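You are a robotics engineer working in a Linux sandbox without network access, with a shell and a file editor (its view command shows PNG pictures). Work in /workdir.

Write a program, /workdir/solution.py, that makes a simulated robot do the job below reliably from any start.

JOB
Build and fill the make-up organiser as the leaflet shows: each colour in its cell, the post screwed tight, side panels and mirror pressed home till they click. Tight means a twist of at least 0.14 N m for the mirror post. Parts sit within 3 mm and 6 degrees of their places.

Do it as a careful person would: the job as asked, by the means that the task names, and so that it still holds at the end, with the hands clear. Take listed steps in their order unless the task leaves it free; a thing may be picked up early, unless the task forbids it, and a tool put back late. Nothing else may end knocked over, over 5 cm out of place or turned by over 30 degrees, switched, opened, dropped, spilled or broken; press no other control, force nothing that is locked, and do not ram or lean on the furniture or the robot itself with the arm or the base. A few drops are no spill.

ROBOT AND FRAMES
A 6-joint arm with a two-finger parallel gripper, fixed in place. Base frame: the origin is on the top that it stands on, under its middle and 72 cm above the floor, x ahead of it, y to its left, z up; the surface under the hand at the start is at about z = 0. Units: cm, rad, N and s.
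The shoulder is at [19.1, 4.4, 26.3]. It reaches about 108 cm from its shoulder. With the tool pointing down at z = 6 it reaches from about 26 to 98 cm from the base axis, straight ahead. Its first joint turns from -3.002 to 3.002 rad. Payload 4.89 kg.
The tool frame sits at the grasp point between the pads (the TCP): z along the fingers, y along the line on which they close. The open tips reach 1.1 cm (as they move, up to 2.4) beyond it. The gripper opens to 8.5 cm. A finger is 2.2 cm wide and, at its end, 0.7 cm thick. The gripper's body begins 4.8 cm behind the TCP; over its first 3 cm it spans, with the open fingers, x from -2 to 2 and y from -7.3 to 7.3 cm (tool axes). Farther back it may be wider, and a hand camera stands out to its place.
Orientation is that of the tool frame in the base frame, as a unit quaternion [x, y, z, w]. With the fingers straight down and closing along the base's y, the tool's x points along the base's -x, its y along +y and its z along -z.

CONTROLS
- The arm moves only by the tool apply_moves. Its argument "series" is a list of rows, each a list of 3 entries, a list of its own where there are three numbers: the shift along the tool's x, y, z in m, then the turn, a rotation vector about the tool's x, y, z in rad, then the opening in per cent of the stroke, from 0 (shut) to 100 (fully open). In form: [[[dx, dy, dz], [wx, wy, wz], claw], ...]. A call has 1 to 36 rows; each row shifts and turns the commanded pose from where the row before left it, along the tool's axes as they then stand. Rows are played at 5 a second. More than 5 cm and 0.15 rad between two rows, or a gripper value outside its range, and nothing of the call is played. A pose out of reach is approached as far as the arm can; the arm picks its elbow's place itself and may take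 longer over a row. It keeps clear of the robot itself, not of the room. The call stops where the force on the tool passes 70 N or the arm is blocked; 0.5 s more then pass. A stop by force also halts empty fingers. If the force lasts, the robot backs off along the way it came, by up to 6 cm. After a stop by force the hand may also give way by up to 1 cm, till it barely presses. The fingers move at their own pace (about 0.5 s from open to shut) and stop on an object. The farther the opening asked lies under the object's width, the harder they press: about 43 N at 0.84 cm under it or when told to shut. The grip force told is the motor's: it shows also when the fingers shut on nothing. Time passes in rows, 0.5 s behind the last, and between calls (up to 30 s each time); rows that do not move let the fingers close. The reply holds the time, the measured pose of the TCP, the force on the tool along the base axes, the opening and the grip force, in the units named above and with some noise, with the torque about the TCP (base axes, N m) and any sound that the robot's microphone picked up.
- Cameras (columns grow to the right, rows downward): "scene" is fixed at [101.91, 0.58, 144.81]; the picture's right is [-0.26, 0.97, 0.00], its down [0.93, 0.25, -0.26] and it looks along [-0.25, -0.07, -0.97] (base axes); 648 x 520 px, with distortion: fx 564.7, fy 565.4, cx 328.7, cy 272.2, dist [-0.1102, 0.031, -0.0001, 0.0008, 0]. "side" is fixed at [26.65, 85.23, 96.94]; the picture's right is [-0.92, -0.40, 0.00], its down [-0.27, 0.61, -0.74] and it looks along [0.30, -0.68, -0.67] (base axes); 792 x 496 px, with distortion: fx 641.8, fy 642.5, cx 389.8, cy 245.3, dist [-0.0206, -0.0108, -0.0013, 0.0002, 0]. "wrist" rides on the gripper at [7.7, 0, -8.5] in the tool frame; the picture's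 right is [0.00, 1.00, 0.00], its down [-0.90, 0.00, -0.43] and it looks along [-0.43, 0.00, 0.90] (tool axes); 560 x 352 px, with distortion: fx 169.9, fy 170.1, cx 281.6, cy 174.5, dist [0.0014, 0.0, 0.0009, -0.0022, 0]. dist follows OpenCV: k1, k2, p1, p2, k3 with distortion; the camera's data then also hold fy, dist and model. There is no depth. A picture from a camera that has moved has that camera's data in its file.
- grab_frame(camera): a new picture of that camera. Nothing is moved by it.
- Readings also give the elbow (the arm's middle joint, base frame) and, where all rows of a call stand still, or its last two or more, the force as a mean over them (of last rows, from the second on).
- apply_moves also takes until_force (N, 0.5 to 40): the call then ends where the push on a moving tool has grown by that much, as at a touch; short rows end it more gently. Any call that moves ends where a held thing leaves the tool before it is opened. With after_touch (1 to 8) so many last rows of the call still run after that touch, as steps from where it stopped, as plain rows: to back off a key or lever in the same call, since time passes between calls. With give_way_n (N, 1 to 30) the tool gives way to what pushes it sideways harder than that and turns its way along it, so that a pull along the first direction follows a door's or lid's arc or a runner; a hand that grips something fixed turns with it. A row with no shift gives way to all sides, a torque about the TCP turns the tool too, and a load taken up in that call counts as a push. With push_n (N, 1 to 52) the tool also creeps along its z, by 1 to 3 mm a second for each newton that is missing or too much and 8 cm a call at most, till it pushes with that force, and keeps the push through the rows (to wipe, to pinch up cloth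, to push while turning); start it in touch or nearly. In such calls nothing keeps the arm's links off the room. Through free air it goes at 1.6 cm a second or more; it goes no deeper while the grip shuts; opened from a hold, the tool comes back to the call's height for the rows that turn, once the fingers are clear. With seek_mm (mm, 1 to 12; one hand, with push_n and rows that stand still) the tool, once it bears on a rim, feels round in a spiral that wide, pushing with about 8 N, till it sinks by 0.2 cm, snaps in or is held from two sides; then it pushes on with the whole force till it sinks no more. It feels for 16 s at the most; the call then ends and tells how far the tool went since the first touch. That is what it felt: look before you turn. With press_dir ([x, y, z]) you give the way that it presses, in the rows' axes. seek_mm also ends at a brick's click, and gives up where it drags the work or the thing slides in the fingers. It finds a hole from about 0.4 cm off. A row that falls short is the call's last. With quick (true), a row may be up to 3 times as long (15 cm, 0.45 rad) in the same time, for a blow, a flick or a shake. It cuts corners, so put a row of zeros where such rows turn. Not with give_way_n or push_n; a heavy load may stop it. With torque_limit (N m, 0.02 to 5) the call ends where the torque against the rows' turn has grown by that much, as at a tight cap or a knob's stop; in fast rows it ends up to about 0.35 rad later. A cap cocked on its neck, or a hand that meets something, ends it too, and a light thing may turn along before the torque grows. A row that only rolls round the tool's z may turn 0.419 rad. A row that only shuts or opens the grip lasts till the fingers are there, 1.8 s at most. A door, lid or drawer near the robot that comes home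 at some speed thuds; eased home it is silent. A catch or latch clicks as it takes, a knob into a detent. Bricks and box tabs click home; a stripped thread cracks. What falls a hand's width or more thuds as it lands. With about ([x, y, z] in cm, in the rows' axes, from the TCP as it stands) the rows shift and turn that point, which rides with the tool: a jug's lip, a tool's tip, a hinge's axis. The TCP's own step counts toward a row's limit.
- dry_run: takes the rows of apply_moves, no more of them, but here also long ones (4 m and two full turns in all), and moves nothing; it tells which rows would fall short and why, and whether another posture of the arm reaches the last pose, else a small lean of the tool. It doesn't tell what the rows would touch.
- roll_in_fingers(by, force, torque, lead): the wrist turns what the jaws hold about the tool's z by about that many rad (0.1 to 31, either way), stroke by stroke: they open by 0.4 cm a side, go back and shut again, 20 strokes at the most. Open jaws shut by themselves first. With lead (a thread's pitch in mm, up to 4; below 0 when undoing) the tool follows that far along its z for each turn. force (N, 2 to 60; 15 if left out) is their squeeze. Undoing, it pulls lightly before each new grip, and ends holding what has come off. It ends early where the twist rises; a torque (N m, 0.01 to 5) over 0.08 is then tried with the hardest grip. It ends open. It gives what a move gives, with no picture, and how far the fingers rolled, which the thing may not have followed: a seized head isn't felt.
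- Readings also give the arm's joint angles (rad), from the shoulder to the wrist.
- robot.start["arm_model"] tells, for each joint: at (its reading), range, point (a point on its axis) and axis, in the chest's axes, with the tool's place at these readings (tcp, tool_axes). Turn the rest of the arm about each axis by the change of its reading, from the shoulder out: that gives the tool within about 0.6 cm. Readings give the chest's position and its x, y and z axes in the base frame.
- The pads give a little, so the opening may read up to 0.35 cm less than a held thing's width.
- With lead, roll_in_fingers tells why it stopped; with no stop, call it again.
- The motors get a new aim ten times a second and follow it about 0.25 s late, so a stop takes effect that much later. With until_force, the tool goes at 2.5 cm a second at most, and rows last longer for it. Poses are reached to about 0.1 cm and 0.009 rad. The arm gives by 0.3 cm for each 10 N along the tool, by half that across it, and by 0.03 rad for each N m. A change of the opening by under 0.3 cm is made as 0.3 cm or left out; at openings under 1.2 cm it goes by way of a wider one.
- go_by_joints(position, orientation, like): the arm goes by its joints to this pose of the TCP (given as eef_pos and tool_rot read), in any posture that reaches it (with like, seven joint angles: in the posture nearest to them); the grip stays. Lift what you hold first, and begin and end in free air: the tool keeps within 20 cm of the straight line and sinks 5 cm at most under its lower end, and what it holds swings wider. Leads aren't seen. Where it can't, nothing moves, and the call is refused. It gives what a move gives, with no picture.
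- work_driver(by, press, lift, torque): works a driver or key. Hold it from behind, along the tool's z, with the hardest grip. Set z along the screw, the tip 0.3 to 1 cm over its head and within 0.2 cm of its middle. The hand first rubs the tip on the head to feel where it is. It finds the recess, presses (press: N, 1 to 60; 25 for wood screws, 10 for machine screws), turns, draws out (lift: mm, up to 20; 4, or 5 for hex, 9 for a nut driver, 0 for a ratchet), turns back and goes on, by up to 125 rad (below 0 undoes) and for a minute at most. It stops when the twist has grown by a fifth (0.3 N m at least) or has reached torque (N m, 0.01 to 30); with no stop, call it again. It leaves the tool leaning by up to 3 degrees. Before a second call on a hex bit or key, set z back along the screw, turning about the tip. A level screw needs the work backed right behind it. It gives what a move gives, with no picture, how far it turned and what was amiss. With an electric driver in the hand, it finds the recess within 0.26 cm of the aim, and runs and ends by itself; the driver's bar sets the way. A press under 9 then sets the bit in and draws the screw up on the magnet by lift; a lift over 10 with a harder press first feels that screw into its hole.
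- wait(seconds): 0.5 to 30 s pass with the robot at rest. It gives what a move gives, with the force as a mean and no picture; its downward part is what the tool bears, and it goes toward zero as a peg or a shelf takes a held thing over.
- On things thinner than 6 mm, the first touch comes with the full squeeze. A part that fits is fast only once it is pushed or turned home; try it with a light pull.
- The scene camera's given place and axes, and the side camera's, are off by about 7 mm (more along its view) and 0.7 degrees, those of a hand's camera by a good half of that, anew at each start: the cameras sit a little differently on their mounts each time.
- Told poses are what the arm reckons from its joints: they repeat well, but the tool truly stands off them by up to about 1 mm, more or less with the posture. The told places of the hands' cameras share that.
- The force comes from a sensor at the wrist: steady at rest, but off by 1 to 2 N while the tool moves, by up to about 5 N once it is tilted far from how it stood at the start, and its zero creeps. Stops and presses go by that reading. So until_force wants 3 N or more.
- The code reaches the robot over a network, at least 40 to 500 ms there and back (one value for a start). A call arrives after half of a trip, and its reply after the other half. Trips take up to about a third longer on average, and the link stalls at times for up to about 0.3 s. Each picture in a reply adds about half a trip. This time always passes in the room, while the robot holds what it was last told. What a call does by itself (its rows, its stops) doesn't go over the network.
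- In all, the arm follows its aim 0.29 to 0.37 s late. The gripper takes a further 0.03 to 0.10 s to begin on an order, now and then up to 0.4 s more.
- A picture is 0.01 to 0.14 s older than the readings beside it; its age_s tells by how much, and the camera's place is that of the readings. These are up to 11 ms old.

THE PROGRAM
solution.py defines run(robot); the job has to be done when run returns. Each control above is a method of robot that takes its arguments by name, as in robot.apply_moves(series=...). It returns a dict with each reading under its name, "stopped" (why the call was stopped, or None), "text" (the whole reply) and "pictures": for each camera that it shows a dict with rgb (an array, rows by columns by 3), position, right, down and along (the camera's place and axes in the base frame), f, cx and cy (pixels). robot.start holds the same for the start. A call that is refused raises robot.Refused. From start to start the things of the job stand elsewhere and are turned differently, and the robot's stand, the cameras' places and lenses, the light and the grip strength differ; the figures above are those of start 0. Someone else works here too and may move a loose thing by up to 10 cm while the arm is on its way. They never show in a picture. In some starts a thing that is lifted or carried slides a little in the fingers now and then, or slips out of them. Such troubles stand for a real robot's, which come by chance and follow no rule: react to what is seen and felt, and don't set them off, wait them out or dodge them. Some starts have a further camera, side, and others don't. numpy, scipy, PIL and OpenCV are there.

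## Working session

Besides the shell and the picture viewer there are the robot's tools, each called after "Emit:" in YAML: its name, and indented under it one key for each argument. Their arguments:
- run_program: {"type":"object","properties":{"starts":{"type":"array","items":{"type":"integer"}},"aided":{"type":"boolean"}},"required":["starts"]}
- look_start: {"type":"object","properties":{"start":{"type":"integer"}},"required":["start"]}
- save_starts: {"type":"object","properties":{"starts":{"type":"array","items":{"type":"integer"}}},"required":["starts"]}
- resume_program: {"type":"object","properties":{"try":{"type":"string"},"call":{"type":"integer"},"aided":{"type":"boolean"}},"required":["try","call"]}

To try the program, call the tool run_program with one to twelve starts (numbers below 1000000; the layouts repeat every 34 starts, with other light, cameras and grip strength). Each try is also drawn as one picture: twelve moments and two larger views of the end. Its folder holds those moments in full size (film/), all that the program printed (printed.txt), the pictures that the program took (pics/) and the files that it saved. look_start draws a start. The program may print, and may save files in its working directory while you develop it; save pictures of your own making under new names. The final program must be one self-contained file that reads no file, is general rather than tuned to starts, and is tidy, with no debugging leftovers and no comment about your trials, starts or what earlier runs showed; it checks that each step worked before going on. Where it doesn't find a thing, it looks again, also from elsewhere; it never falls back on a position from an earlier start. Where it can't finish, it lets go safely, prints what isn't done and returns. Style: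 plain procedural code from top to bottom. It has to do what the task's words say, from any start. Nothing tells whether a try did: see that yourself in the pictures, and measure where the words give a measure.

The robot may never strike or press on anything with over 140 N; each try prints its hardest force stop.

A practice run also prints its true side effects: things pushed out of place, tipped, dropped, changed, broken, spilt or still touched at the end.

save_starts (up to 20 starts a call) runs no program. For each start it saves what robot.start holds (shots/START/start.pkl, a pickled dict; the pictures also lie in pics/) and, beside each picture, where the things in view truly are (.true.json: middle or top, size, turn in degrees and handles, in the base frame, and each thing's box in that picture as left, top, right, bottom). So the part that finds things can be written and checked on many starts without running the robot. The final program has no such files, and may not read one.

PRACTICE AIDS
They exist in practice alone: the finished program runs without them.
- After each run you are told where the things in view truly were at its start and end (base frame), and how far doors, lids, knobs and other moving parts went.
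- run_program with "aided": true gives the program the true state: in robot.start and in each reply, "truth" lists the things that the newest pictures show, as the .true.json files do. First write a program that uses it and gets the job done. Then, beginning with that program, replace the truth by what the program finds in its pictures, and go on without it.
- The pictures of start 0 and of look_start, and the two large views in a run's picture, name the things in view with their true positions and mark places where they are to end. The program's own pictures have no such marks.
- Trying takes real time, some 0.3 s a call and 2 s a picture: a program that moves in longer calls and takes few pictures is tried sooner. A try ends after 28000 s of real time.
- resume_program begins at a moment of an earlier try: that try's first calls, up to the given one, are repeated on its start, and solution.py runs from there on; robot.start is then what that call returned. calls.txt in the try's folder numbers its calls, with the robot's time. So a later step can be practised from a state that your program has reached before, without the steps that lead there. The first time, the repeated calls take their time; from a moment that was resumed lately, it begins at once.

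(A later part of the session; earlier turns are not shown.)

Emit:
run_program:
  starts: [18,4,19,15,10,6,2,5]
  aided: true

```text
start 18: the program ran to its end; ended at 814 s after 344 calls; force stops 0; side effects: none; picture: runs/017_start18/film.png
truly, at the start (base frame, cm): organiser base middle [60.1, -13.4, 1.8], turned 135.0 degrees; long divider middle [75.0, -41.1, 2.4], turned 137.0 degrees; short divider middle [86.3, -41.5, 2.4], turned -133.0 degrees; short divider middle [73.9, -29.8, 2.4], turned -133.0 degrees; nail varnish bottle middle [89.4, -25.8, 4.4], turned 137.0 degrees; nail varnish bottle middle [82.3, -37.7, 4.4], turned 137.0 degrees; nail varnish bottle middle [84.9, -18.2, 4.4], turned -157.0 degrees; nail varnish bottle middle [77.9, -33.6, 4.4], turned 137.0 degrees; nail varnish bottle middle [95.0, -36.9, 4.4], turned -116.0 degrees; nail varnish bottle middle [96.3, -28.6, 4.4], turned 46.0 degrees; top panel middle [54.3, 15.4, 1.8], turned -114.0 degrees; little drawer middle [39.3, 24.0, 2.8], turned -89.0 degrees; ring dish middle [39.1, 11.1, 2.2], turned 135.0 degrees; brush cup middle [32.2, 14.5, 4.5], turned 135.0 degrees; side panel middle [46.7, 3.5, 3.8], turned 135.0 degrees; side panel middle [43.1, 7.1, 3.8], turned 135.0 degrees
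truly, at the end (base frame, cm): organiser base middle [60.1, -13.5, 1.8], turned 135.0 degrees; long divider middle [67.2, -17.8, 2.9], turned 135.0 degrees; short divider middle [86.3, -41.5, 2.4], turned -133.0 degrees; short divider middle [73.9, -29.8, 2.4], turned -133.0 degrees; nail varnish bottle middle [89.4, -25.8, 4.4], turned 137.0 degrees; nail varnish bottle middle [82.3, -37.7, 4.4], turned 137.0 degrees; nail varnish bottle middle [84.9, -18.2, 4.4], turned -157.0 degrees; nail varnish bottle middle [77.9, -33.6, 4.4], turned 137.0 degrees; nail varnish bottle middle [95.0, -36.9, 4.4], turned -116.0 degrees; nail varnish bottle middle [96.3, -28.6, 4.4], turned 46.0 degrees; top panel middle [54.3, 15.4, 1.8], turned -113.0 degrees; little drawer middle [39.4, 23.9, 2.8], turned -90.0 degrees; ring dish middle [39.2, 11.1, 2.2], turned 135.0 degrees; brush cup middle [32.2, 14.5, 4.5], turned 135.0 degrees; side panel middle [61.8, -11.5, 3.5], turned 135.0 degrees; side panel middle [43.2, 7.0, 3.8], turned 135.0 degrees
drops ['long divider', 'left side panel', 'mirror']
long divider: it slipped out of the fingers
long divider: it does not show where it was
long divider: it does not show where it was
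left side panel: it slipped out of the fingers
left side panel: it does not show where it was
left side panel: it does not go in
mirror: it slipped out of the fingers
Cannot go on: enough
Not done: left short divider, right short divider, right side panel, top panel, drawer, red bottle, pink bottle, orange bottle, blue bottle, teal bottle, yellow bottle, brush cup, ring dish
calls 344 cpu 199

start 4: the program ran to its end; ended at 1055 s after 456 calls; force stops 2, the hardest at 70 N; side effects: none; picture: runs/017_start4/film.png
truly, at the start (base frame, cm): organiser base middle [60.1, -13.4, 1.8], turned 135.0 degrees; long divider middle [75.4, -39.7, 2.4], turned 130.0 degrees; short divider middle [86.6, -41.5, 2.4], turned -140.0 degrees; short divider middle [75.7, -28.4, 2.4], turned -140.0 degrees; nail varnish bottle middle [91.5, -26.3, 4.4], turned 130.0 degrees; nail varnish bottle middle [83.1, -37.3, 4.4], turned 130.0 degrees; nail varnish bottle middle [90.3, -19.8, 4.4], turned 43.0 degrees; nail varnish bottle middle [79.2, -32.6, 4.4], turned 130.0 degrees; nail varnish bottle middle [95.9, -36.2, 4.4], turned 107.0 degrees; nail varnish bottle middle [80.3, -22.2, 4.4], turned 69.0 degrees; top panel middle [54.7, 14.4, 1.9], turned -110.0 degrees; little drawer middle [42.2, 22.3, 2.8], turned -42.0 degrees; ring dish middle [39.1, 11.1, 2.2], turned 135.0 degrees; brush cup middle [35.5, 16.8, 4.5], turned -127.0 degrees; side panel middle [46.7, 3.5, 3.8], turned 135.0 degrees; side panel middle [43.1, 7.1, 3.8], turned 135.0 degrees
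truly, at the end (base frame, cm): organiser base middle [59.2, -14.5, 1.8], turned 138.0 degrees; long divider middle [66.4, -18.5, 2.9], turned -42.0 degrees; short divider middle [86.6, -41.5, 2.4], turned -140.0 degrees; short divider middle [75.7, -28.4, 2.4], turned -140.0 degrees; nail varnish bottle middle [91.5, -26.3, 4.4], turned 130.0 degrees; nail varnish bottle middle [83.1, -37.3, 4.4], turned 130.0 degrees; nail varnish bottle middle [90.3, -19.8, 4.4], turned 43.0 degrees; nail varnish bottle middle [79.2, -32.6, 4.4], turned 130.0 degrees; nail varnish bottle middle [95.9, -36.2, 4.4], turned 107.0 degrees; nail varnish bottle middle [80.3, -22.2, 4.4], turned 69.0 degrees; top panel middle [54.7, 14.4, 1.9], turned -110.0 degrees; little drawer middle [42.2, 22.3, 2.8], turned -42.0 degrees; ring dish middle [39.1, 11.1, 2.2], turned 135.0 degrees; brush cup middle [35.5, 16.8, 4.5], turned -127.0 degrees; side panel middle [60.7, -12.4, 3.5], turned 138.0 degrees; side panel middle [43.1, 7.1, 3.8], turned 135.0 degrees
drops ['long divider', 'left side panel', 'mirror']
long divider: it slipped out of the fingers
left side panel: it slipped out of the fingers
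left side panel: stopped in row 1: the force on the tool passed its limit at 70 N (the readings are from after the stop); the commanded pose is now the measured one
left side panel: stopped in row 1: the force on the tool passed its limit at 70 N (the readings are from after the stop); the commanded pose is now the measured one
left side panel: stopped in row 3: the held thing left the tool; the commanded pose is now the measured one
mirror post: it slipped out of the fingers
mirror: it slipped out of the fingers
mirror: it does not go in
Cannot go on: enough
Not done: left short divider, right short divider, right side panel, top panel, drawer, red bottle, pink bottle, orange bottle, blue bottle, teal bottle, yellow bottle, brush cup, ring dish
calls 456 cpu 247

start 19: the program ran to its end; ended at 1010 s after 440 calls; force stops 0; side effects: none; picture: runs/017_start19/film.png
truly, at the start (base frame, cm): organiser base middle [63.6, -9.9, 1.8], turned 135.0 degrees; long divider middle [78.1, -37.4, 2.4], turned 132.0 degrees; short divider middle [89.4, -38.6, 2.4], turned -138.0 degrees; short divider middle [77.9, -26.0, 2.4], turned -138.0 degrees; nail varnish bottle middle [93.6, -23.2, 4.4], turned 132.0 degrees; nail varnish bottle middle [85.7, -34.5, 4.4], turned 132.0 degrees; nail varnish bottle middle [85.8, -23.6, 4.4], turned 167.0 degrees; nail varnish bottle middle [90.6, -27.9, 4.4], turned -179.0 degrees; nail varnish bottle middle [102.6, -29.8, 4.4], turned -63.0 degrees; nail varnish bottle middle [99.0, -33.7, 4.4], turned -153.0 degrees; top panel middle [58.5, 13.2, 2.0], turned -125.0 degrees; little drawer middle [44.9, 32.1, 2.8], turned -140.0 degrees; ring dish middle [42.6, 14.6, 2.2], turned 135.0 degrees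; brush cup middle [44.0, 22.5, 4.5], turned 34.0 degrees; side panel middle [50.2, 7.1, 3.8], turned 135.0 degrees; side panel middle [46.7, 10.6, 3.8], turned 135.0 degrees
truly, at the end (base frame, cm): organiser base middle [63.4, -10.0, 1.8], turned 135.0 degrees; long divider middle [70.5, -14.4, 2.9], turned -45.0 degrees; short divider middle [89.4, -38.6, 2.4], turned -138.0 degrees; short divider middle [77.9, -26.0, 2.4], turned -138.0 degrees; nail varnish bottle middle [93.7, -23.2, 4.4], turned 132.0 degrees; nail varnish bottle middle [85.7, -34.5, 4.4], turned 132.0 degrees; nail varnish bottle middle [85.8, -23.6, 4.4], turned 167.0 degrees; nail varnish bottle middle [90.6, -27.9, 4.4], turned -179.0 degrees; nail varnish bottle middle [102.6, -29.8, 4.4], turned -63.0 degrees; nail varnish bottle middle [99.0, -33.7, 4.4], turned -153.0 degrees; top panel middle [58.5, 13.3, 2.0], turned -125.0 degrees; little drawer middle [44.8, 32.2, 2.8], turned -140.0 degrees; ring dish middle [42.6, 14.7, 2.2], turned 135.0 degrees; brush cup middle [43.9, 22.5, 4.5], turned 34.0 degrees; side panel middle [65.1, -8.0, 3.5], turned 135.0 degrees; side panel middle [46.6, 10.7, 3.8], turned 135.0 degrees
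drops ['long divider', 'left side panel', 'mirror']
long divider: it slipped out of the fingers
left side panel: it slipped out of the fingers
mirror: it slipped out of the fingers
mirror: it does not go in
mirror: it does not show where it was
Cannot go on: enough
Not done: left short divider, right short divider, right side panel, top panel, drawer, red bottle, pink bottle, orange bottle, blue bottle, teal bottle, yellow bottle, brush cup, ring dish
calls 440 cpu 257

start 15: the program ran to its end; ended at 732 s after 291 calls; force stops 0; side effects: none; picture: runs/017_start15/film.png
truly, at the start (base frame, cm): organiser base middle [63.6, -9.9, 1.8], turned 135.0 degrees; long divider middle [79.5, -37.1, 2.4], turned 135.0 degrees; short divider middle [90.9, -37.8, 2.4], turned -135.0 degrees; short divider middle [78.8, -25.8, 2.4], turned -135.0 degrees; nail varnish bottle middle [94.4, -22.3, 4.4], turned 135.0 degrees; nail varnish bottle middle [87.0, -33.9, 4.4], turned 135.0 degrees; nail varnish bottle middle [81.2, -10.1, 1.5], turned -133.0 degrees; nail varnish bottle middle [82.7, -29.7, 4.4], turned 135.0 degrees; nail varnish bottle middle [104.4, -27.9, 4.4], turned -37.0 degrees; nail varnish bottle middle [88.3, -24.0, 4.4], turned 48.0 degrees; top panel middle [56.8, 16.2, 2.3], turned 61.0 degrees; little drawer middle [42.3, 28.5, 2.8], turned -161.0 degrees; ring dish middle [42.6, 14.6, 2.2], turned 135.0 degrees; brush cup middle [37.4, 20.6, 4.5], turned -91.0 degrees; side panel middle [50.2, 7.1, 3.8], turned 135.0 degrees; side panel middle [46.7, 10.6, 3.8], turned 135.0 degrees
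truly, at the end (base frame, cm): organiser base middle [63.5, -9.9, 1.8], turned 134.0 degrees; long divider middle [70.6, -14.4, 2.9], turned 135.0 degrees; short divider middle [90.9, -37.8, 2.4], turned -135.0 degrees; short divider middle [78.8, -25.8, 2.4], turned -135.0 degrees; nail varnish bottle middle [94.4, -22.3, 4.4], turned 135.0 degrees; nail varnish bottle middle [87.0, -33.9, 4.4], turned 135.0 degrees; nail varnish bottle middle [81.2, -10.1, 1.5], turned -133.0 degrees; nail varnish bottle middle [82.7, -29.7, 4.4], turned 135.0 degrees; nail varnish bottle middle [104.4, -27.9, 4.4], turned -36.0 degrees; nail varnish bottle middle [88.3, -24.0, 4.4], turned 48.0 degrees; top panel middle [56.8, 16.2, 2.3], turned 61.0 degrees; little drawer middle [42.3, 28.5, 2.8], turned -161.0 degrees; ring dish middle [42.6, 14.7, 2.2], turned 135.0 degrees; brush cup middle [37.4, 20.6, 4.5], turned -91.0 degrees; side panel middle [65.2, -7.9, 3.5], turned 135.0 degrees; side panel middle [46.7, 10.6, 3.8], turned 135.0 degrees
drops ['long divider', 'left side panel', 'mirror']
long divider: it slipped out of the fingers
left side panel: it slipped out of the fingers
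mirror: it slipped out of the fingers
Cannot go on: enough
Not done: left short divider, right short divider, right side panel, top panel, drawer, red bottle, pink bottle, orange bottle, blue bottle, teal bottle, yellow bottle, brush cup, ring dish
calls 291 cpu 188

start 10: the program ran to its end; ended at 674 s after 253 calls; force stops 0; side effects: none; picture: runs/017_start10/film.png
truly, at the start (base frame, cm): organiser base middle [60.1, -13.4, 1.8], turned 135.0 degrees; long divider middle [76.0, -40.6, 2.4], turned 135.0 degrees; short divider middle [87.3, -41.3, 2.4], turned -135.0 degrees; short divider middle [75.3, -29.3, 2.4], turned -135.0 degrees; nail varnish bottle middle [90.9, -25.8, 4.4], turned 135.0 degrees; nail varnish bottle middle [83.4, -37.5, 4.4], turned 135.0 degrees; nail varnish bottle middle [80.0, -22.0, 4.4], turned 152.0 degrees; nail varnish bottle middle [89.0, -20.7, 4.4], turned -117.0 degrees; nail varnish bottle middle [97.1, -35.1, 4.4], turned 76.0 degrees; nail varnish bottle middle [100.3, -23.9, 1.6], turned 135.0 degrees; top panel middle [55.7, 8.9, 1.6], turned 45.0 degrees; little drawer middle [44.5, 26.4, 2.7], turned -108.0 degrees; ring dish middle [39.1, 11.1, 2.2], turned 135.0 degrees; brush cup middle [34.2, 19.0, 4.5], turned 71.0 degrees; side panel middle [46.7, 3.5, 3.8], turned 135.0 degrees; side panel middle [43.1, 7.1, 3.8], turned 135.0 degrees
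truly, at the end (base frame, cm): organiser base middle [65.6, -11.0, 1.8], turned 139.0 degrees; long divider middle [72.9, -14.8, 2.9], turned 139.0 degrees; short divider middle [87.3, -41.4, 2.4], turned -135.0 degrees; short divider middle [75.3, -29.4, 2.4], turned -135.0 degrees; nail varnish bottle middle [90.8, -25.8, 4.4], turned 135.0 degrees; nail varnish bottle middle [83.4, -37.5, 4.4], turned 135.0 degrees; nail varnish bottle middle [80.0, -22.1, 4.4], turned 152.0 degrees; nail varnish bottle middle [89.0, -20.7, 4.4], turned -117.0 degrees; nail varnish bottle middle [97.0, -35.2, 4.4], turned 76.0 degrees; nail varnish bottle middle [100.3, -23.9, 1.6], turned 135.0 degrees; top panel middle [55.7, 8.9, 1.6], turned 45.0 degrees; little drawer middle [44.5, 26.5, 2.7], turned -108.0 degrees; ring dish middle [39.1, 11.1, 2.2], turned 135.0 degrees; brush cup middle [34.2, 19.0, 4.5], turned 71.0 degrees; side panel middle [46.7, 3.6, 3.8], turned 135.0 degrees; side panel middle [67.2, -8.9, 3.5], turned 139.0 degrees
drops ['long divider', 'left side panel', 'mirror']
long divider: it slipped out of the fingers
long divider: the fingers did not close on it as they should
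long divider: the fingers did not close on it as they should
left side panel: it slipped out of the fingers
left side panel: there is no way to take it
mirror: it slipped out of the fingers
Cannot go on: enough
Not done: left short divider, right short divider, right side panel, top panel, drawer, red bottle, pink bottle, orange bottle, blue bottle, teal bottle, yellow bottle, brush cup, ring dish
calls 253 cpu 179

start 6: the program ran to its end; ended at 691 s after 243 calls; force stops 0; side effects: none; picture: runs/017_start6/film.png
truly, at the start (base frame, cm): organiser base middle [60.1, -13.4, 1.8], turned 135.0 degrees; long divider middle [76.0, -40.7, 2.4], turned 135.0 degrees; short divider middle [87.3, -41.4, 2.4], turned -135.0 degrees; short divider middle [75.3, -29.3, 2.4], turned -135.0 degrees; nail varnish bottle middle [90.9, -25.8, 4.4], turned 135.0 degrees; nail varnish bottle middle [83.4, -37.5, 4.4], turned 135.0 degrees; nail varnish bottle middle [88.0, -19.7, 4.4], turned -54.0 degrees; nail varnish bottle middle [83.9, -23.1, 4.4], turned -76.0 degrees; nail varnish bottle middle [94.9, -35.5, 4.4], turned -88.0 degrees; nail varnish bottle middle [86.1, -30.5, 4.4], turned 135.0 degrees; top panel middle [59.2, 10.2, 1.5], turned 104.0 degrees; little drawer middle [41.1, 30.1, 2.3], turned -179.0 degrees; ring dish middle [39.1, 11.1, 2.2], turned 135.0 degrees; brush cup middle [32.2, 14.5, 4.5], turned 135.0 degrees; side panel middle [46.7, 3.5, 3.8], turned 135.0 degrees; side panel middle [43.1, 7.1, 3.8], turned 135.0 degrees
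truly, at the end (base frame, cm): organiser base middle [60.0, -13.4, 1.8], turned 135.0 degrees; long divider middle [67.1, -17.7, 2.9], turned 135.0 degrees; short divider middle [87.3, -41.3, 2.4], turned -135.0 degrees; short divider middle [75.4, -29.3, 2.4], turned -135.0 degrees; nail varnish bottle middle [90.9, -25.8, 4.4], turned 135.0 degrees; nail varnish bottle middle [83.5, -37.4, 4.4], turned 135.0 degrees; nail varnish bottle middle [88.0, -19.6, 4.4], turned -54.0 degrees; nail varnish bottle middle [83.9, -23.0, 4.4], turned -76.0 degrees; nail varnish bottle middle [94.9, -35.5, 4.4], turned -88.0 degrees; nail varnish bottle middle [86.2, -30.5, 4.4], turned 135.0 degrees; top panel middle [59.2, 10.3, 1.4], turned 104.0 degrees; little drawer middle [41.1, 30.1, 2.3], turned -179.0 degrees; ring dish middle [39.1, 11.1, 2.2], turned 135.0 degrees; brush cup middle [32.2, 14.5, 4.5], turned 135.0 degrees; side panel middle [61.7, -11.4, 3.5], turned 135.0 degrees; side panel middle [43.1, 7.1, 3.8], turned 135.0 degrees
drops ['long divider', 'left side panel', 'mirror']
long divider: it slipped out of the fingers
long divider: it slipped out of the fingers
long divider: the fingers did not close on it as they should
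left side panel: it slipped out of the fingers
mirror: it slipped out of the fingers
Cannot go on: enough
Not done: left short divider, right short divider, right side panel, top panel, drawer, red bottle, pink bottle, orange bottle, blue bottle, teal bottle, yellow bottle, brush cup, ring dish
calls 243 cpu 144

start 2: the program ran to its end; ended at 496 s after 179 calls; force stops 0; side effects: none; picture: runs/017_start2/film.png
truly, at the start (base frame, cm): organiser base middle [63.6, -9.9, 1.8], turned 135.0 degrees; long divider middle [79.6, -36.1, 2.4], turned 135.0 degrees; short divider middle [90.9, -36.9, 2.4], turned -135.0 degrees; short divider middle [78.9, -24.7, 2.4], turned -135.0 degrees; nail varnish bottle middle [94.5, -21.3, 4.4], turned 135.0 degrees; nail varnish bottle middle [87.0, -32.9, 4.4], turned 135.0 degrees; nail varnish bottle middle [86.8, -17.7, 4.4], turned 135.0 degrees; nail varnish bottle middle [82.8, -28.7, 4.4], turned 135.0 degrees; nail varnish bottle middle [91.0, -15.0, 4.4], turned 122.0 degrees; nail varnish bottle middle [88.1, -23.7, 4.4], turned -79.0 degrees; top panel middle [57.0, 20.3, 1.5], turned 113.0 degrees; little drawer middle [49.5, 26.7, 2.8], turned 141.0 degrees; ring dish middle [42.4, 13.7, 2.2], turned 136.0 degrees; brush cup middle [35.5, 17.0, 4.5], turned 136.0 degrees; side panel middle [50.1, 6.2, 3.8], turned 136.0 degrees; side panel middle [46.5, 9.7, 3.8], turned 136.0 degrees
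truly, at the end (base frame, cm): organiser base middle [63.6, -9.9, 1.8], turned 135.0 degrees; long divider middle [70.7, -14.3, 2.9], turned 135.0 degrees; short divider middle [90.9, -36.9, 2.4], turned -135.0 degrees; short divider middle [78.9, -24.7, 2.4], turned -135.0 degrees; nail varnish bottle middle [94.5, -21.3, 4.4], turned 135.0 degrees; nail varnish bottle middle [87.0, -32.9, 4.4], turned 135.0 degrees; nail varnish bottle middle [86.8, -17.7, 4.4], turned 135.0 degrees; nail varnish bottle middle [82.8, -28.7, 4.4], turned 135.0 degrees; nail varnish bottle middle [91.0, -15.0, 4.4], turned 122.0 degrees; nail varnish bottle middle [88.1, -23.7, 4.4], turned -79.0 degrees; top panel middle [57.0, 20.3, 1.5], turned 113.0 degrees; little drawer middle [49.5, 26.7, 2.8], turned 141.0 degrees; ring dish middle [42.4, 13.7, 2.2], turned 136.0 degrees; brush cup middle [35.5, 17.0, 4.5], turned 136.0 degrees; side panel middle [65.3, -7.9, 3.5], turned 135.0 degrees; side panel middle [46.5, 9.7, 3.8], turned 136.0 degrees
drops ['long divider', 'left side panel', 'mirror']
long divider: it slipped out of the fingers
left side panel: it slipped out of the fingers
mirror: it slipped out of the fingers
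Cannot go on: enough
Not done: left short divider, right short divider, right side panel, top panel, drawer, red bottle, pink bottle, orange bottle, blue bottle, teal bottle, yellow bottle, brush cup, ring dish
calls 179 cpu 156

start 5: the program ran to its end; ended at 804 s after 358 calls; force stops 0; side effects: none; picture: runs/017_start5/film.png
truly, at the start (base frame, cm): organiser base middle [60.1, -13.4, 1.8], turned 135.0 degrees; long divider middle [76.0, -40.6, 2.4], turned 135.0 degrees; short divider middle [87.3, -41.3, 2.4], turned -135.0 degrees; short divider middle [75.3, -29.3, 2.4], turned -135.0 degrees; nail varnish bottle middle [90.9, -25.8, 4.4], turned 135.0 degrees; nail varnish bottle middle [83.4, -37.5, 4.4], turned 135.0 degrees; nail varnish bottle middle [89.2, -20.3, 4.4], turned -165.0 degrees; nail varnish bottle middle [76.8, -15.0, 1.5], turned -136.0 degrees; nail varnish bottle middle [94.0, -35.8, 4.4], turned -48.0 degrees; nail varnish bottle middle [82.7, -24.7, 4.4], turned -175.0 degrees; top panel middle [57.9, 11.0, 1.7], turned -3.0 degrees; little drawer middle [47.0, 25.1, 2.4], turned 153.0 degrees; ring dish middle [39.1, 11.1, 2.2], turned 135.0 degrees; brush cup middle [33.9, 17.5, 4.5], turned -127.0 degrees; side panel middle [46.7, 3.5, 3.8], turned 135.0 degrees; side panel middle [43.1, 7.1, 3.8], turned 135.0 degrees
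truly, at the end (base frame, cm): organiser base middle [60.2, -13.5, 1.8], turned 135.0 degrees; long divider middle [67.3, -17.9, 2.9], turned 135.0 degrees; short divider middle [87.3, -41.4, 2.4], turned -135.0 degrees; short divider middle [75.3, -29.3, 2.4], turned -135.0 degrees; nail varnish bottle middle [90.9, -25.8, 4.4], turned 135.0 degrees; nail varnish bottle middle [83.4, -37.5, 4.4], turned 135.0 degrees; nail varnish bottle middle [89.2, -20.3, 4.4], turned -165.0 degrees; nail varnish bottle middle [76.8, -15.0, 1.5], turned -136.0 degrees; nail varnish bottle middle [94.0, -35.8, 4.4], turned -48.0 degrees; nail varnish bottle middle [82.7, -24.7, 4.4], turned -175.0 degrees; top panel middle [58.0, 10.8, 1.7], turned -3.0 degrees; little drawer middle [47.1, 25.0, 2.4], turned 153.0 degrees; ring dish middle [39.2, 11.1, 2.2], turned 135.0 degrees; brush cup middle [33.9, 17.4, 4.5], turned -127.0 degrees; side panel middle [61.8, -11.6, 3.5], turned 135.0 degrees; side panel middle [43.2, 7.0, 3.8], turned 135.0 degrees
drops ['long divider', 'left side panel', 'mirror']
long divider: it slipped out of the fingers
left side panel: it slipped out of the fingers
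mirror: it slipped out of the fingers
mirror: it does not go in
Cannot go on: enough
Not done: left short divider, right short divider, right side panel, top panel, drawer, red bottle, pink bottle, orange bottle, blue bottle, teal bottle, yellow bottle, brush cup, ring dish
calls 358 cpu 175
```

```bash
cd /workdir/runs; grep -n "" 017_start10/trace.txt | sed -n '22,125p' | cut -d: -f2- | cut -c1-120 | grep -v "base True \[ *-\?0\.0" 
```

```text
  33    69  find brush cup 0.82  [43.32 -2.31  0.84]  3s
  33    69  find ring dish 0.63  [34.48  0.49  0.84]  2s
  37   108  find yellow bottle 0.53 [3.45 1.58] [-34.52  -9.11   1.52] up 0.00 3s
  37   108  plan 0.16 final 0 0 [0.  0.  1.4] 0s
  41   116  find long divider 0.62 [0.04 0.  ] [-27.17  15.89   0.87]  1s
  41   116  plan 0.14 final 0 0 [0.  0.  1.4] 0s
  43   123  feel 6 short 0.07 miss [-0.08 -0.08  0.07] F [0.4 0.  0.6] 
  44   124  took True 0.4 31.0
  46   131 DROP long divider [-8.09 -1.85  6.3 ]
  48   133 !! travel it slipped out of the fingers
  53   141  find long divider 0.50 [13.2   1.65] [-6.9  10.42  0.98] up 0.10 3s
  53   141  plan 1.00 STAGE 38 45 [-0.78  0.64  1.5 ] 4s
  57   155  find long divider 0.64 [0.05 0.01] [-6.87 10.43  0.99] up 0.09 1s
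  57   155  plan 0.90 STAGE 37 45 [-0.78  0.64  1.5 ] 0s
  59   162  feel 6 short 0.13 miss [0.03 0.05 0.13] F [ 0.4 -0.4  0.2] 
  62   167 !! take the fingers did not close on it as they should
  67   176  find long divider 0.76 [2.5  0.12] [-5.03 11.96  0.67] up 0.14 2s
  67   176  plan 1.40 STAGE 40 45 [-0.78  0.64  1.5 ] 2s
  71   184  find long divider 0.61 [0.09 0.06] [-4.97 12.    0.85] up 0.08 1s
  71   184  plan 1.19 STAGE 39 45 [ 0.78 -0.64  1.5 ] 0s
  73   191  feel 6 short 0.15 miss [0.   0.07 0.13] F [-0.3 -0.4 -0.1] 
  77   196 !! take the fingers did not close on it as they should
  82   204  find long divider 0.76 [2.24 0.22] [-3.94 13.83  0.18] up 0.00 1s
  82   204  plan 1.42 STAGE 30 60 [ 0.92 -0.41  1.5 ] 5s
  86   215  find long divider 0.54 [0.05 0.  ] [-3.88 13.89  0.17] up -0.00 3s
  86   215  plan 1.40 STAGE 30 60 [2.88 0.41 1.5 ] 2s
  88   226  feel 6 short 0.03 miss [ 0.06 -0.02  0.05] F [0.2 0.6 0.2] 
  89   227  took True 2.94 34.6
  94   240  feel 4 short 0.79 miss [ 0.1  -0.1   0.15] F [0.5 0.1 3.1] 
  97   244 == long divider on
  97   244  plan 0.63 final 45 45 [-0.57  0.    1.63] 0s
 102   251  find long divider 0.42 [0.07 0.02] [ 6.42 -1.21  6.41] up 0.00 4s
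 102   251  plan 0.62 final 45 45 [-0.57  0.    1.63] 0s
 104   260  feel 6 short 0.14 miss [0.09 0.1  0.06] F [-0.1  1.  -0.4] 
 105   261  took True 0.4 31.3
 112   276  feel 8 short 0.08 miss [-0.    0.04  0.08] F [ 0.4 -1.2  6.3] 
 119   283 == long divider done
 119   283  plan 0.02 final 0 0 [0.  0.  3.4] 0s
 123   290  find left side panel 0.48 [0.05 0.  ] [28.82  0.93  0.91]  4s
 123   290  plan 0.00 final 0 0 [0.  0.  3.4] 0s
 125   300  feel 6 short 0.14 miss [-0.03  0.04  0.14] F [ 0.1 -0.6  1.1] 
 126   301  took True 0.59 33.4
 129   307 DROP left side panel [ 9.26 -2.69  4.58]
 131   310 !! travel it slipped out of the fingers
 136   317  base True [-0.   -0.02  0.01]
 136   317  find left side panel 0.49 [10.77  1.67] [16.02 -8.55 -0.57] up -0.08 4s
 136   317  plan NONE
 136   317 !! drag there is no way to take it
 141   330  find left side panel 0.44 [2.2 1.7] [13.15 -5.53  2.48] up -0.38 4s
 141   330  plan 1.78 STAGE 68 45 [0.   0.6  1.59] 1s
 145   340  find left side panel 0.52 [0.1  1.57] [15.91 -8.32  1.44] up -0.00 3s
 145   340  took False 8.53 0.0
 145   340 == left side panel on
 145   340  plan 2.00 STAGE 49 45 [0.   0.6  2.79] 1s
 149   350  find left side panel 0.47 [0.11 0.  ] [15.88 -8.3   1.43] up -0.00 4s
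 149   350  plan 1.99 STAGE 49 45 [0.   0.6  2.79] 1s
 151   360  feel 6 short 0.10 miss [ 0.09 -0.05  0.04] F [ 0.6 -1.   2.2] 
 152   362  took True 5.8 35.1
 157   374  feel 4 short 0.83 miss [0.1  0.   0.14] F [-0.6  0.3  2.9] 
 160   378 == left side panel on
 160   378  plan 0.09 final 15 15 [-0.26  0.    3.43] 0s
 164   385  find left side panel 0.36 [0.13 0.01] [-5.49 19.14 -0.09]  3s
 164   385  plan 0.07 final 15 15 [-0.26  0.    3.43] 0s
 167   394  feel 6 short 0.07 miss [-0.02  0.02  0.07] F [-0.7 -0.1  0. ] 
 168   395  took True 0.59 33.7
 174   407  feel 8 short 0.23 miss [-0.06  0.02  0.23] F [ 0.8 -0.3  4.1] 
 179   412  pressed True [3.9, 8.3, 15.2, 20.2, 25.9, 0.9]
 183   418 == left side panel done
 183   418  plan 0.00 final 0 0 [0.  0.  7.7] 0s
 187   423  find mirror post 0.58 [0.08 0.  ] [25.2  11.27  0.84]  1s
 187   423  plan 0.00 final 0 0 [0.  0.  7.7] 0s
 189   429  feel 6 short 0.04 miss [-0.04 -0.04  0.04] F [-1.4  0.5  0.7] snap
 190   430  took True 2.57 35.7
 198   447  feel 8 short 0.49 miss [-0.01 -0.05  0.3 ] F [-1.9  1.1  7.7] 
 200   556  screwed [-7.98  4.66  1.4 ] the twist at the wrist rose to the torque asked for
 202   559 == mirror post done
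 202   559  plan 0.08 final 15 15 [0.26 0.   8.23] 0s
 206   564  find mirror 0.51 [0.13 0.02] [38.57 10.09  0.83]  5s
 206   564  plan 0.07 final 15 15 [0.26 0.   8.23] 0s
 208   575  feel 6 short 0.14 miss [-0.07 -0.07  0.15] F [ 0.4 -0.5 -0.4] 
 209   576  took True 1.21 34.9
 212   581 DROP mirror [27.47  8.13  3.11]
 214   584 !! travel it slipped out of the fingers
 219   591  find mirror 0.12  [27.47  8.12  3.1 ]  4s
 223   602  find mirror 0.48 [7.05 0.09] [34.53  9.36  0.92]  7s
 227   615  find mirror 0.56 [0.12 3.13] [34.    9.15  0.83]  5s
 227   615  plan 0.28 final 15 15 [-0.26  0.    8.23] 0s
 231   624  find mirror 0.43 [0.15 3.13] [33.91  9.03  0.83]  5s
 231   624  took False 8.53 0.0
 231   624 == mirror on
```

```bash
cd /workdir/runs; awk '/DROP left side/{f=1} /== left side panel done/{f=0} f' 017_start4/trace.txt | cut -c1-130 | grep -v "base True \[ *-\?0\.0" 
```

```text
 128   286 DROP left side panel [ 3.72 -3.55  4.85]
 130   288 !! travel it slipped out of the fingers
 135   295  find left side panel 0.38 [6.12 2.11] [ 6.96 -1.13  2.75] up -0.15 4s
 135   295  plan 1.24 STAGE 54 45 [-0.   -0.6   3.49] 1s
 139   306  base True [ 0.   -0.08  0.02]
 139   306  find left side panel 0.22 [0.05 0.  ] [ 6.95 -1.01  2.73] up -0.15 3s
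 139   306  plan 1.24 STAGE 54 45 [0.   0.6  3.49] 1s
 141   316  feel 6 short 0.12 miss [0.08 0.03 0.09] F [ 0.   0.1 -0.5] 
 142   317 !! take stopped in row 1: the force on the tool passed its limit at 70 N (the readings are from after the stop); the co
 147   325  find left side panel 0.38 [5.77 1.7 ] [ 1.94 -3.2   6.8 ] up -0.95 4s
 147   325  plan 1.37 STAGE 42 45 [ 3.04 -0.    1.28] 1s
 151   336  find left side panel 0.37 [4.07 1.59] [ 5.79 -1.71  4.76] up -0.45 4s
 151   336  took False 8.53 0.0
 151   336 == left side panel on
 151   336  plan 3.25 STAGE 64 75 [2.56 0.   1.41] 1s
 155   349  base True [-0.11 -0.01 -0.05]
 155   349  find left side panel 0.41 [1.9  1.78] [ 7.67 -3.73  2.07] up -0.04 4s
 155   349  took False 8.53 0.1
 155   349 == left side panel on
 155   349  plan 0.65 STAGE 22 60 [1.64 0.37 2.9 ] 1s
 160   365  base True [0.11 0.02 0.04]
 160   365  find left side panel 0.47 [0.14 0.16] [ 7.61 -3.79  1.78] up 0.06 4s
 160   365  plan 0.65 STAGE 11 75 [0.   0.11 1.4 ] 1s
 163   379  feel 6 short 0.15 miss [-0.   -0.04  0.14] F [ 0.5 -0.2  0.5] 
 164   380 !! take stopped in row 1: the force on the tool passed its limit at 70 N (the readings are from after the stop); the co
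 165   381 !! clear_hand stopped in row 3: the held thing left the tool; the commanded pose is now the measured one
 170   388  find base 0.70 [1.2  0.05] [0. 0. 0.]  2s
 170   388  find left side panel 0.41 [1.42 0.13] [ 7.9 -3.7  1.7] up -0.00 4s
 170   388  plan 1.07 STAGE 45 45 [-0.11  0.6   2.9 ] 1s
 174   400  find left side panel 0.46 [0.04 0.02] [ 7.92 -3.63  1.7 ] up -0.00 4s
 174   400  plan 1.09 STAGE 45 45 [-0.11  0.6   2.9 ] 1s
 176   410  feel 6 short 0.04 miss [ 0.05 -0.02  0.03] F [ 0.5  0.4 -0.4] 
 177   412  took True 5.81 29.1
 182   424  feel 4 short 0.91 miss [ 0.08 -0.06  0.14] F [ 0.1 -0.3  2.4] 
 185   428 == left side panel on
 185   428  plan 0.63 final 45 45 [0.71 0.   3.69] 0s
 189   435  base True [-0.13  0.14 -0.02]
 189   435  find left side panel 0.42 [0.47 0.  ] [ -8.12 -15.6    2.88] up -0.00 3s
 189   435  plan 0.72 final 45 45 [0.71 0.   3.69] 0s
 191   444  feel 6 short 0.09 miss [ 0.06 -0.03  0.1 ] F [-0.1  0.3 -0.6] 
 192   445  took True 0.61 27.7
 199   457  feel 8 short 1.12 miss [ 0.09 -0.04  0.15] F [-0.6  1.   5.7] 
 205   466  feel 8 short 1.10 miss [ 0.09 -0.06  0.15] F [-0.6 -0.2  4.2] 
 211   474  feel 8 short 1.08 miss [ 0.06 -0.02  0.15] F [-1.  -0.6  3.4] 
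 214   477  base True [ 0.    0.   -0.01]
 217   483  feel 8 short 0.90 miss [ 0.04 -0.04  0.15] F [-1.4 -0.5  4. ] 
 220   486  base True [-0.    0.04 -0.  ]
 223   491  feel 8 short 1.09 miss [0.1  0.03 0.16] F [-0.6  0.4  6.6] 
 227   495  base True [ 0.   -0.04  0.  ]
 231   502  feel 8 short 1.02 miss [-0.05  0.    0.3 ] F [-2.4 -0.1  9.8] 
 237   510  feel 8 short 0.96 miss [-0.02  0.06  0.18] F [-0.1  0.8  5.9] 
 241   514  pressed True [1.7, 7.5, 13.5, 18.8, 7.4, -8.0]
```

```bash
cd /workdir/runs; for n in 19 5; do awk '/DROP mirror/{f=1} f' 017_start$n/trace.txt | cut -c1-110 | grep -v "base True \[ *-\?0\.0"; echo; done; grep -h dragged 017_*/trace.txt
```

```text
 187   504 DROP mirror [9.07 3.59 4.66]
 189   506 !! travel it slipped out of the fingers
 194   513  find mirror 0.08  [9.04 3.72 4.69]  5s
 198   524  find mirror 0.14  [9.01 3.71 4.69]  8s
 202   538  find mirror 0.31 [35.95  0.57] [43.64 10.29  0.04] up 0.87 7s
 206   552  find mirror 0.38 [4.71 0.55] [41.69  3.89 -1.21]  3s
 206   552  plan 0.03 final 1 0 [0.  0.  8.2] 0s
 210   560  find mirror 0.43 [0.18 0.06] [41.22  3.97 -1.09]  4s
 210   560  plan 0.03 final 4 0 [0.  0.  8.2] 0s
 212   570  feel 6 short 0.05 miss [0.02 0.04 0.05] F [-0.3 -0.4 -0.2] 
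 213   571  took True 1.2 43.9
 220   588  feel 8 short -0.07 miss [ 0.03  0.02 -0.07] F [-0.4 -0.7  0.4] 
 231   600  pressed False [22.6, 26.7, 32.0, 37.0, -1.7, -0.8]
 236   609  feel 8 short -0.10 miss [ 0.07  0.01 -0.1 ] F [ 0.3 -0.3  0.6] 
 247   622  pressed False [21.7, 28.5, 33.0, 36.6, -1.7, -0.5]
 250   625  base True [0. 0. 0.]
 252   631  feel 8 short -0.08 miss [ 0.03 -0.02 -0.08] F [0.1 0.6 1.2] 
 263   643  pressed False [19.6, 26.1, 30.6, 36.2, -1.5, -0.4]
 267   648  base True [-0.   -0.01 -0.  ]
 269   653  feel 8 short -0.01 miss [ 0.02  0.   -0.01] F [-0.1 -0.1  0.8] 
 280   666  pressed False [18.8, 25.2, 29.3, 35.2, -1.4, -1.0]
 286   676  feel 8 short -0.03 miss [-0.03 -0.02 -0.03] F [ 0.3 -0.4  0.4] 
 297   688  pressed False [16.3, 22.5, 26.7, 32.4, -1.4, -0.7]
 300   692  base True [-0.    0.02  0.  ]
 302   698  feel 8 short 0.00 miss [-0.03  0.01  0.  ] F [-0.1  0.1  0.5] 
 313   710  pressed False [18.5, 22.2, 28.4, 32.2, -1.7, -1.0]
 318   719  feel 8 short -0.12 miss [-0.03  0.05 -0.12] F [-0.7  0.3  1.1] 
 329   731  pressed False [18.0, 22.7, 29.4, 33.6, -1.7, -1.3]
 331   735 !! insert it does not go in
 334   745  feel 4 short 0.02 miss [0.01 0.08 0.02] F [-0.4 -0.6  0. ] 
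 342   756  find mirror 0.17 [11.58  0.45] [ 5.8  20.78  6.2 ] up 0.99 5s
 346   768  find mirror 0.07  [ 5.8  20.78  6.2 ] up 0.99 4s
 350   777  find mirror 0.14  [ 5.8  20.75  6.2 ] up 0.99 7s
 354   790  find mirror 0.13  [ 5.8  20.75  6.2 ] up 0.99 8s
 358   804  find mirror 0.12  [ 5.8  20.75  6.2 ] up 0.99 7s
 362   818  base True [-0.2  0.1 -0. ]
 362   818  find mirror 0.14  [ 5.99 20.65  6.19] up 0.99 8s
 366   832  base True [0.13 0.02 0.01]
 366   832  find mirror 0.22 [21.    0.48] [-10.15  11.51  -2.08] up 0.98 8s
 370   847  find mirror 0.21 [0.35 0.08] [-9.72 11.05 -1.7 ] up 0.97 5s
 370   847  plan 0.53 STAGE 15 0 [2.7 0.  8.6] 0s
 374   856  find mirror 0.25 [1.79 2.98] [-11.22  13.    10.84] up -1.00 4s
 374   856 !! take it does not show where it was
 380   868  find mirror 0.32 [1.35 1.72] [-17.41  13.02   3.36] up 0.17 5s
 380   868  plan 0.08 STAGE 5 75 [-3.22  0.    6.39] 0s
 384   878  find mirror 0.34 [0.3  0.09] [-17.43  12.74   2.63] up 0.26 4s
 384   878  plan 0.06 STAGE 1 75 [-3.22  0.    6.39] 0s
 386   889  feel 6 short 0.03 miss [0.1  0.02 0.03] F [-0.7 -0.3 -0.4] 
 387   890  took True 1.2 43.7
 391   902  feel 4 short 0.58 miss [ 0.09 -0.05  0.  ] F [ 0.2 -0.3  2. ] 
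 394   906 == mirror on
 394   906  plan 0.02 final 0 0 [0.  0.  8.2] 0s
 398   912  base True [-0.21 -0.01  0.  ]
 398   912  find mirror 0.39 [6.35 2.02] [-6.94 -9.24  2.02] up 0.15 5s
 398   912  took False 8.51 0.2
 398   912 == mirror on
 398   912  plan 2.11 STAGE 36 60 [0.   0.13 0.32] 1s
 402   922  MISSING left short divider
 402   922  find left short divider 0.18 [8.3  0.95] [-15.53  -0.48   5.13] up 0.58 5s
 402   922  find mirror 0.40 [0.08 0.01] [-6.99 -9.34  2.02] up 0.15 5s
 402   922  plan 2.10 STAGE 36 60 [0.   0.13 0.32] 1s
 404   940  feel 6 short 0.10 miss [ 0.05 -0.03  0.08] F [-0.3  0.4  0.2] 
 405   941  took True 1.79 43.5
 410   954  feel 4 short 0.98 miss [ 0.01 -0.02  0.11] F [-1.2 -0.1  3.1] 
 413   959 == mirror on
 413   959  plan 0.02 final 0 0 [0.  0.  8.2] 0s
 417   966  find mirror 0.54 [0.87 0.18] [-7.68  4.96 10.95]  5s
 417   966  plan 0.03 final 5 0 [0.  0.  8.2] 0s
 419   977  feel 6 short 0.11 miss [ 0.1  -0.05  0.11] F [0.1 0.6 0.2] 
 420   978  took True 1.2 44.0
 425   987  base True [ 0.12  0.06 -0.01]
 428   993  feel 8 short 1.30 miss [0.06 0.03 0.15] F [0.  0.2 3.9] 
 431   996  base True [ 0.   -0.02 -0.01]
 433  1002  feel 8 short 0.19 miss [0.   0.04 0.19] F [-0.8 -0.3  6.3] 
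 437  1006  pressed True [-1.5, 4.8, 9.1, 15.2, 18.1, 2.9]
 440  1010 == mirror done

 163   450 DROP mirror [-2.46  4.94 12.35]
 165   453 !! travel it slipped out of the fingers
 169   460  base True [ 0.    0.08 -0.  ]
 169   460  find mirror 0.41 [9.68 1.6 ] [-8.97  5.29  8.46] up -0.04 6s
 169   460  plan 0.80 STAGE 47 45 [-3.38  0.    6.13] 0s
 173   474  find mirror 0.40 [1.52 1.61] [-2.71  5.32  1.4 ]  5s
 173   474  took False 8.47 0.1
 173   474 == mirror on
 173   474  plan 0.00 final 0 0 [0.  0.  8.2] 0s
 177   484  find mirror 0.34 [0.24 0.  ] [-2.48  5.29  1.4 ]  6s
 177   484  plan 0.00 final 0 0 [0.  0.  8.2] 0s
 179   496  feel 6 short 0.15 miss [ 0.   -0.06  0.15] F [ 0.1 -0.1  0.8] 
 180   498  took True 1.19 36.1
 185   505  base True [-0.1  -0.01  0.04]
 187   511  feel 8 short -0.12 miss [-0.07  0.02 -0.12] F [0.3 0.6 0.9] 
 198   524  pressed False [16.7, 22.7, 26.4, 29.7, -1.2, -0.2]
 204   534  feel 8 short 0.01 miss [ 0.04 -0.02  0.01] F [0.1 0.5 0.7] 
 215   548  pressed False [12.2, 16.5, 22.9, 27.0, -1.6, 0.2]
 220   557  feel 8 short -0.06 miss [ 0.01  0.03 -0.06] F [-0.4 -0.9  1.2] 
 231   571  pressed False [14.9, 19.7, 23.5, 28.8, -1.2, -0.2]
 236   580  feel 8 short -0.09 miss [-0.02 -0.02 -0.09] F [ 0.4 -0.3  1. ] 
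 247   593  pressed False [13.0, 19.5, 25.8, 29.6, -1.1, 0.0]
 253   604  feel 8 short -0.08 miss [-0.   -0.07 -0.08] F [-0.6  0.5  0.8] 
 264   617  pressed False [9.9, 16.5, 21.0, 27.4, -0.4, 0.1]
 267   621  base True [-0.   -0.01  0.  ]
 269   626  feel 8 short -0.08 miss [ 0.02  0.01 -0.08] F [0.  0.1 0.2] 
 280   640  pressed False [12.0, 17.1, 23.5, 27.9, -1.1, -0.2]
 286   650  feel 8 short -0.09 miss [ 0.01  0.01 -0.09] F [ 0.3 -0.2  0.4] 
 297   664  pressed False [10.9, 17.2, 22.0, 27.1, -0.8, -0.5]
 298   666 !! insert it does not go in
 301   676  feel 4 short -0.13 miss [-0.02 -0.04 -0.13] F [0.7 0.  0.4] 
 310   689  find mirror 0.09  [ 9.14 12.94 -1.04]  5s
 314   700  find mirror 0.23 [22.72  0.09] [-13.13  13.45  -2.39]  8s
 318   716  find mirror 0.38 [1.89 3.08] [-6.66 12.86  3.2 ] up 0.21 4s
 318   716  plan 0.36 STAGE 33 45 [0.71 0.   8.49] 0s
 322   726  find mirror 0.41 [1.83 3.14] [-18.51  12.99   0.86] up 0.56 5s
 322   726  took False 8.5 0.0
 322   726 == mirror on
 322   726  plan 0.08 STAGE 11 45 [-2.28  0.    8.78] 0s
 326   736  find mirror 0.39 [0.12 0.03] [-18.52  12.98   0.78] up 0.56 5s
 326   736  plan 0.19 STAGE 11 45 [-2.28  0.    8.78] 0s
 328   747  feel 6 short 0.14 miss [-0.05 -0.02  0.14] F [ 0.7 -0.7 -0.3] 
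 329   748  took True 1.19 36.3
 333   759  feel 4 short 0.66 miss [0.08 0.01 0.  ] F [0.7 0.2 1.7] 
 336   763 == mirror on
 336   763  plan 0.00 final 0 0 [0.  0.  8.2] 0s
 340   768  find mirror 0.47 [0.14 0.  ] [ 9.09 12.74  0.01]  4s
 340   768  plan 0.00 final 0 0 [0.  0.  8.2] 0s
 342   778  feel 6 short 0.11 miss [0.07 0.05 0.11] F [ 0.   0.2 -0.6] 
 343   779  took True 1.19 35.7
 349   793  feel 8 short 0.31 miss [0.04 0.06 0.31] F [-0.2  0.8  4.7] 
 355   800  pressed True [10.3, 17.1, 21.6, 25.3, 30.2, 3.4]
 358   804 == mirror done

 220   573  dragged 1s
 229   598  dragged 1s
  60   175  dragged 1s
  44   118  dragged 1s
```

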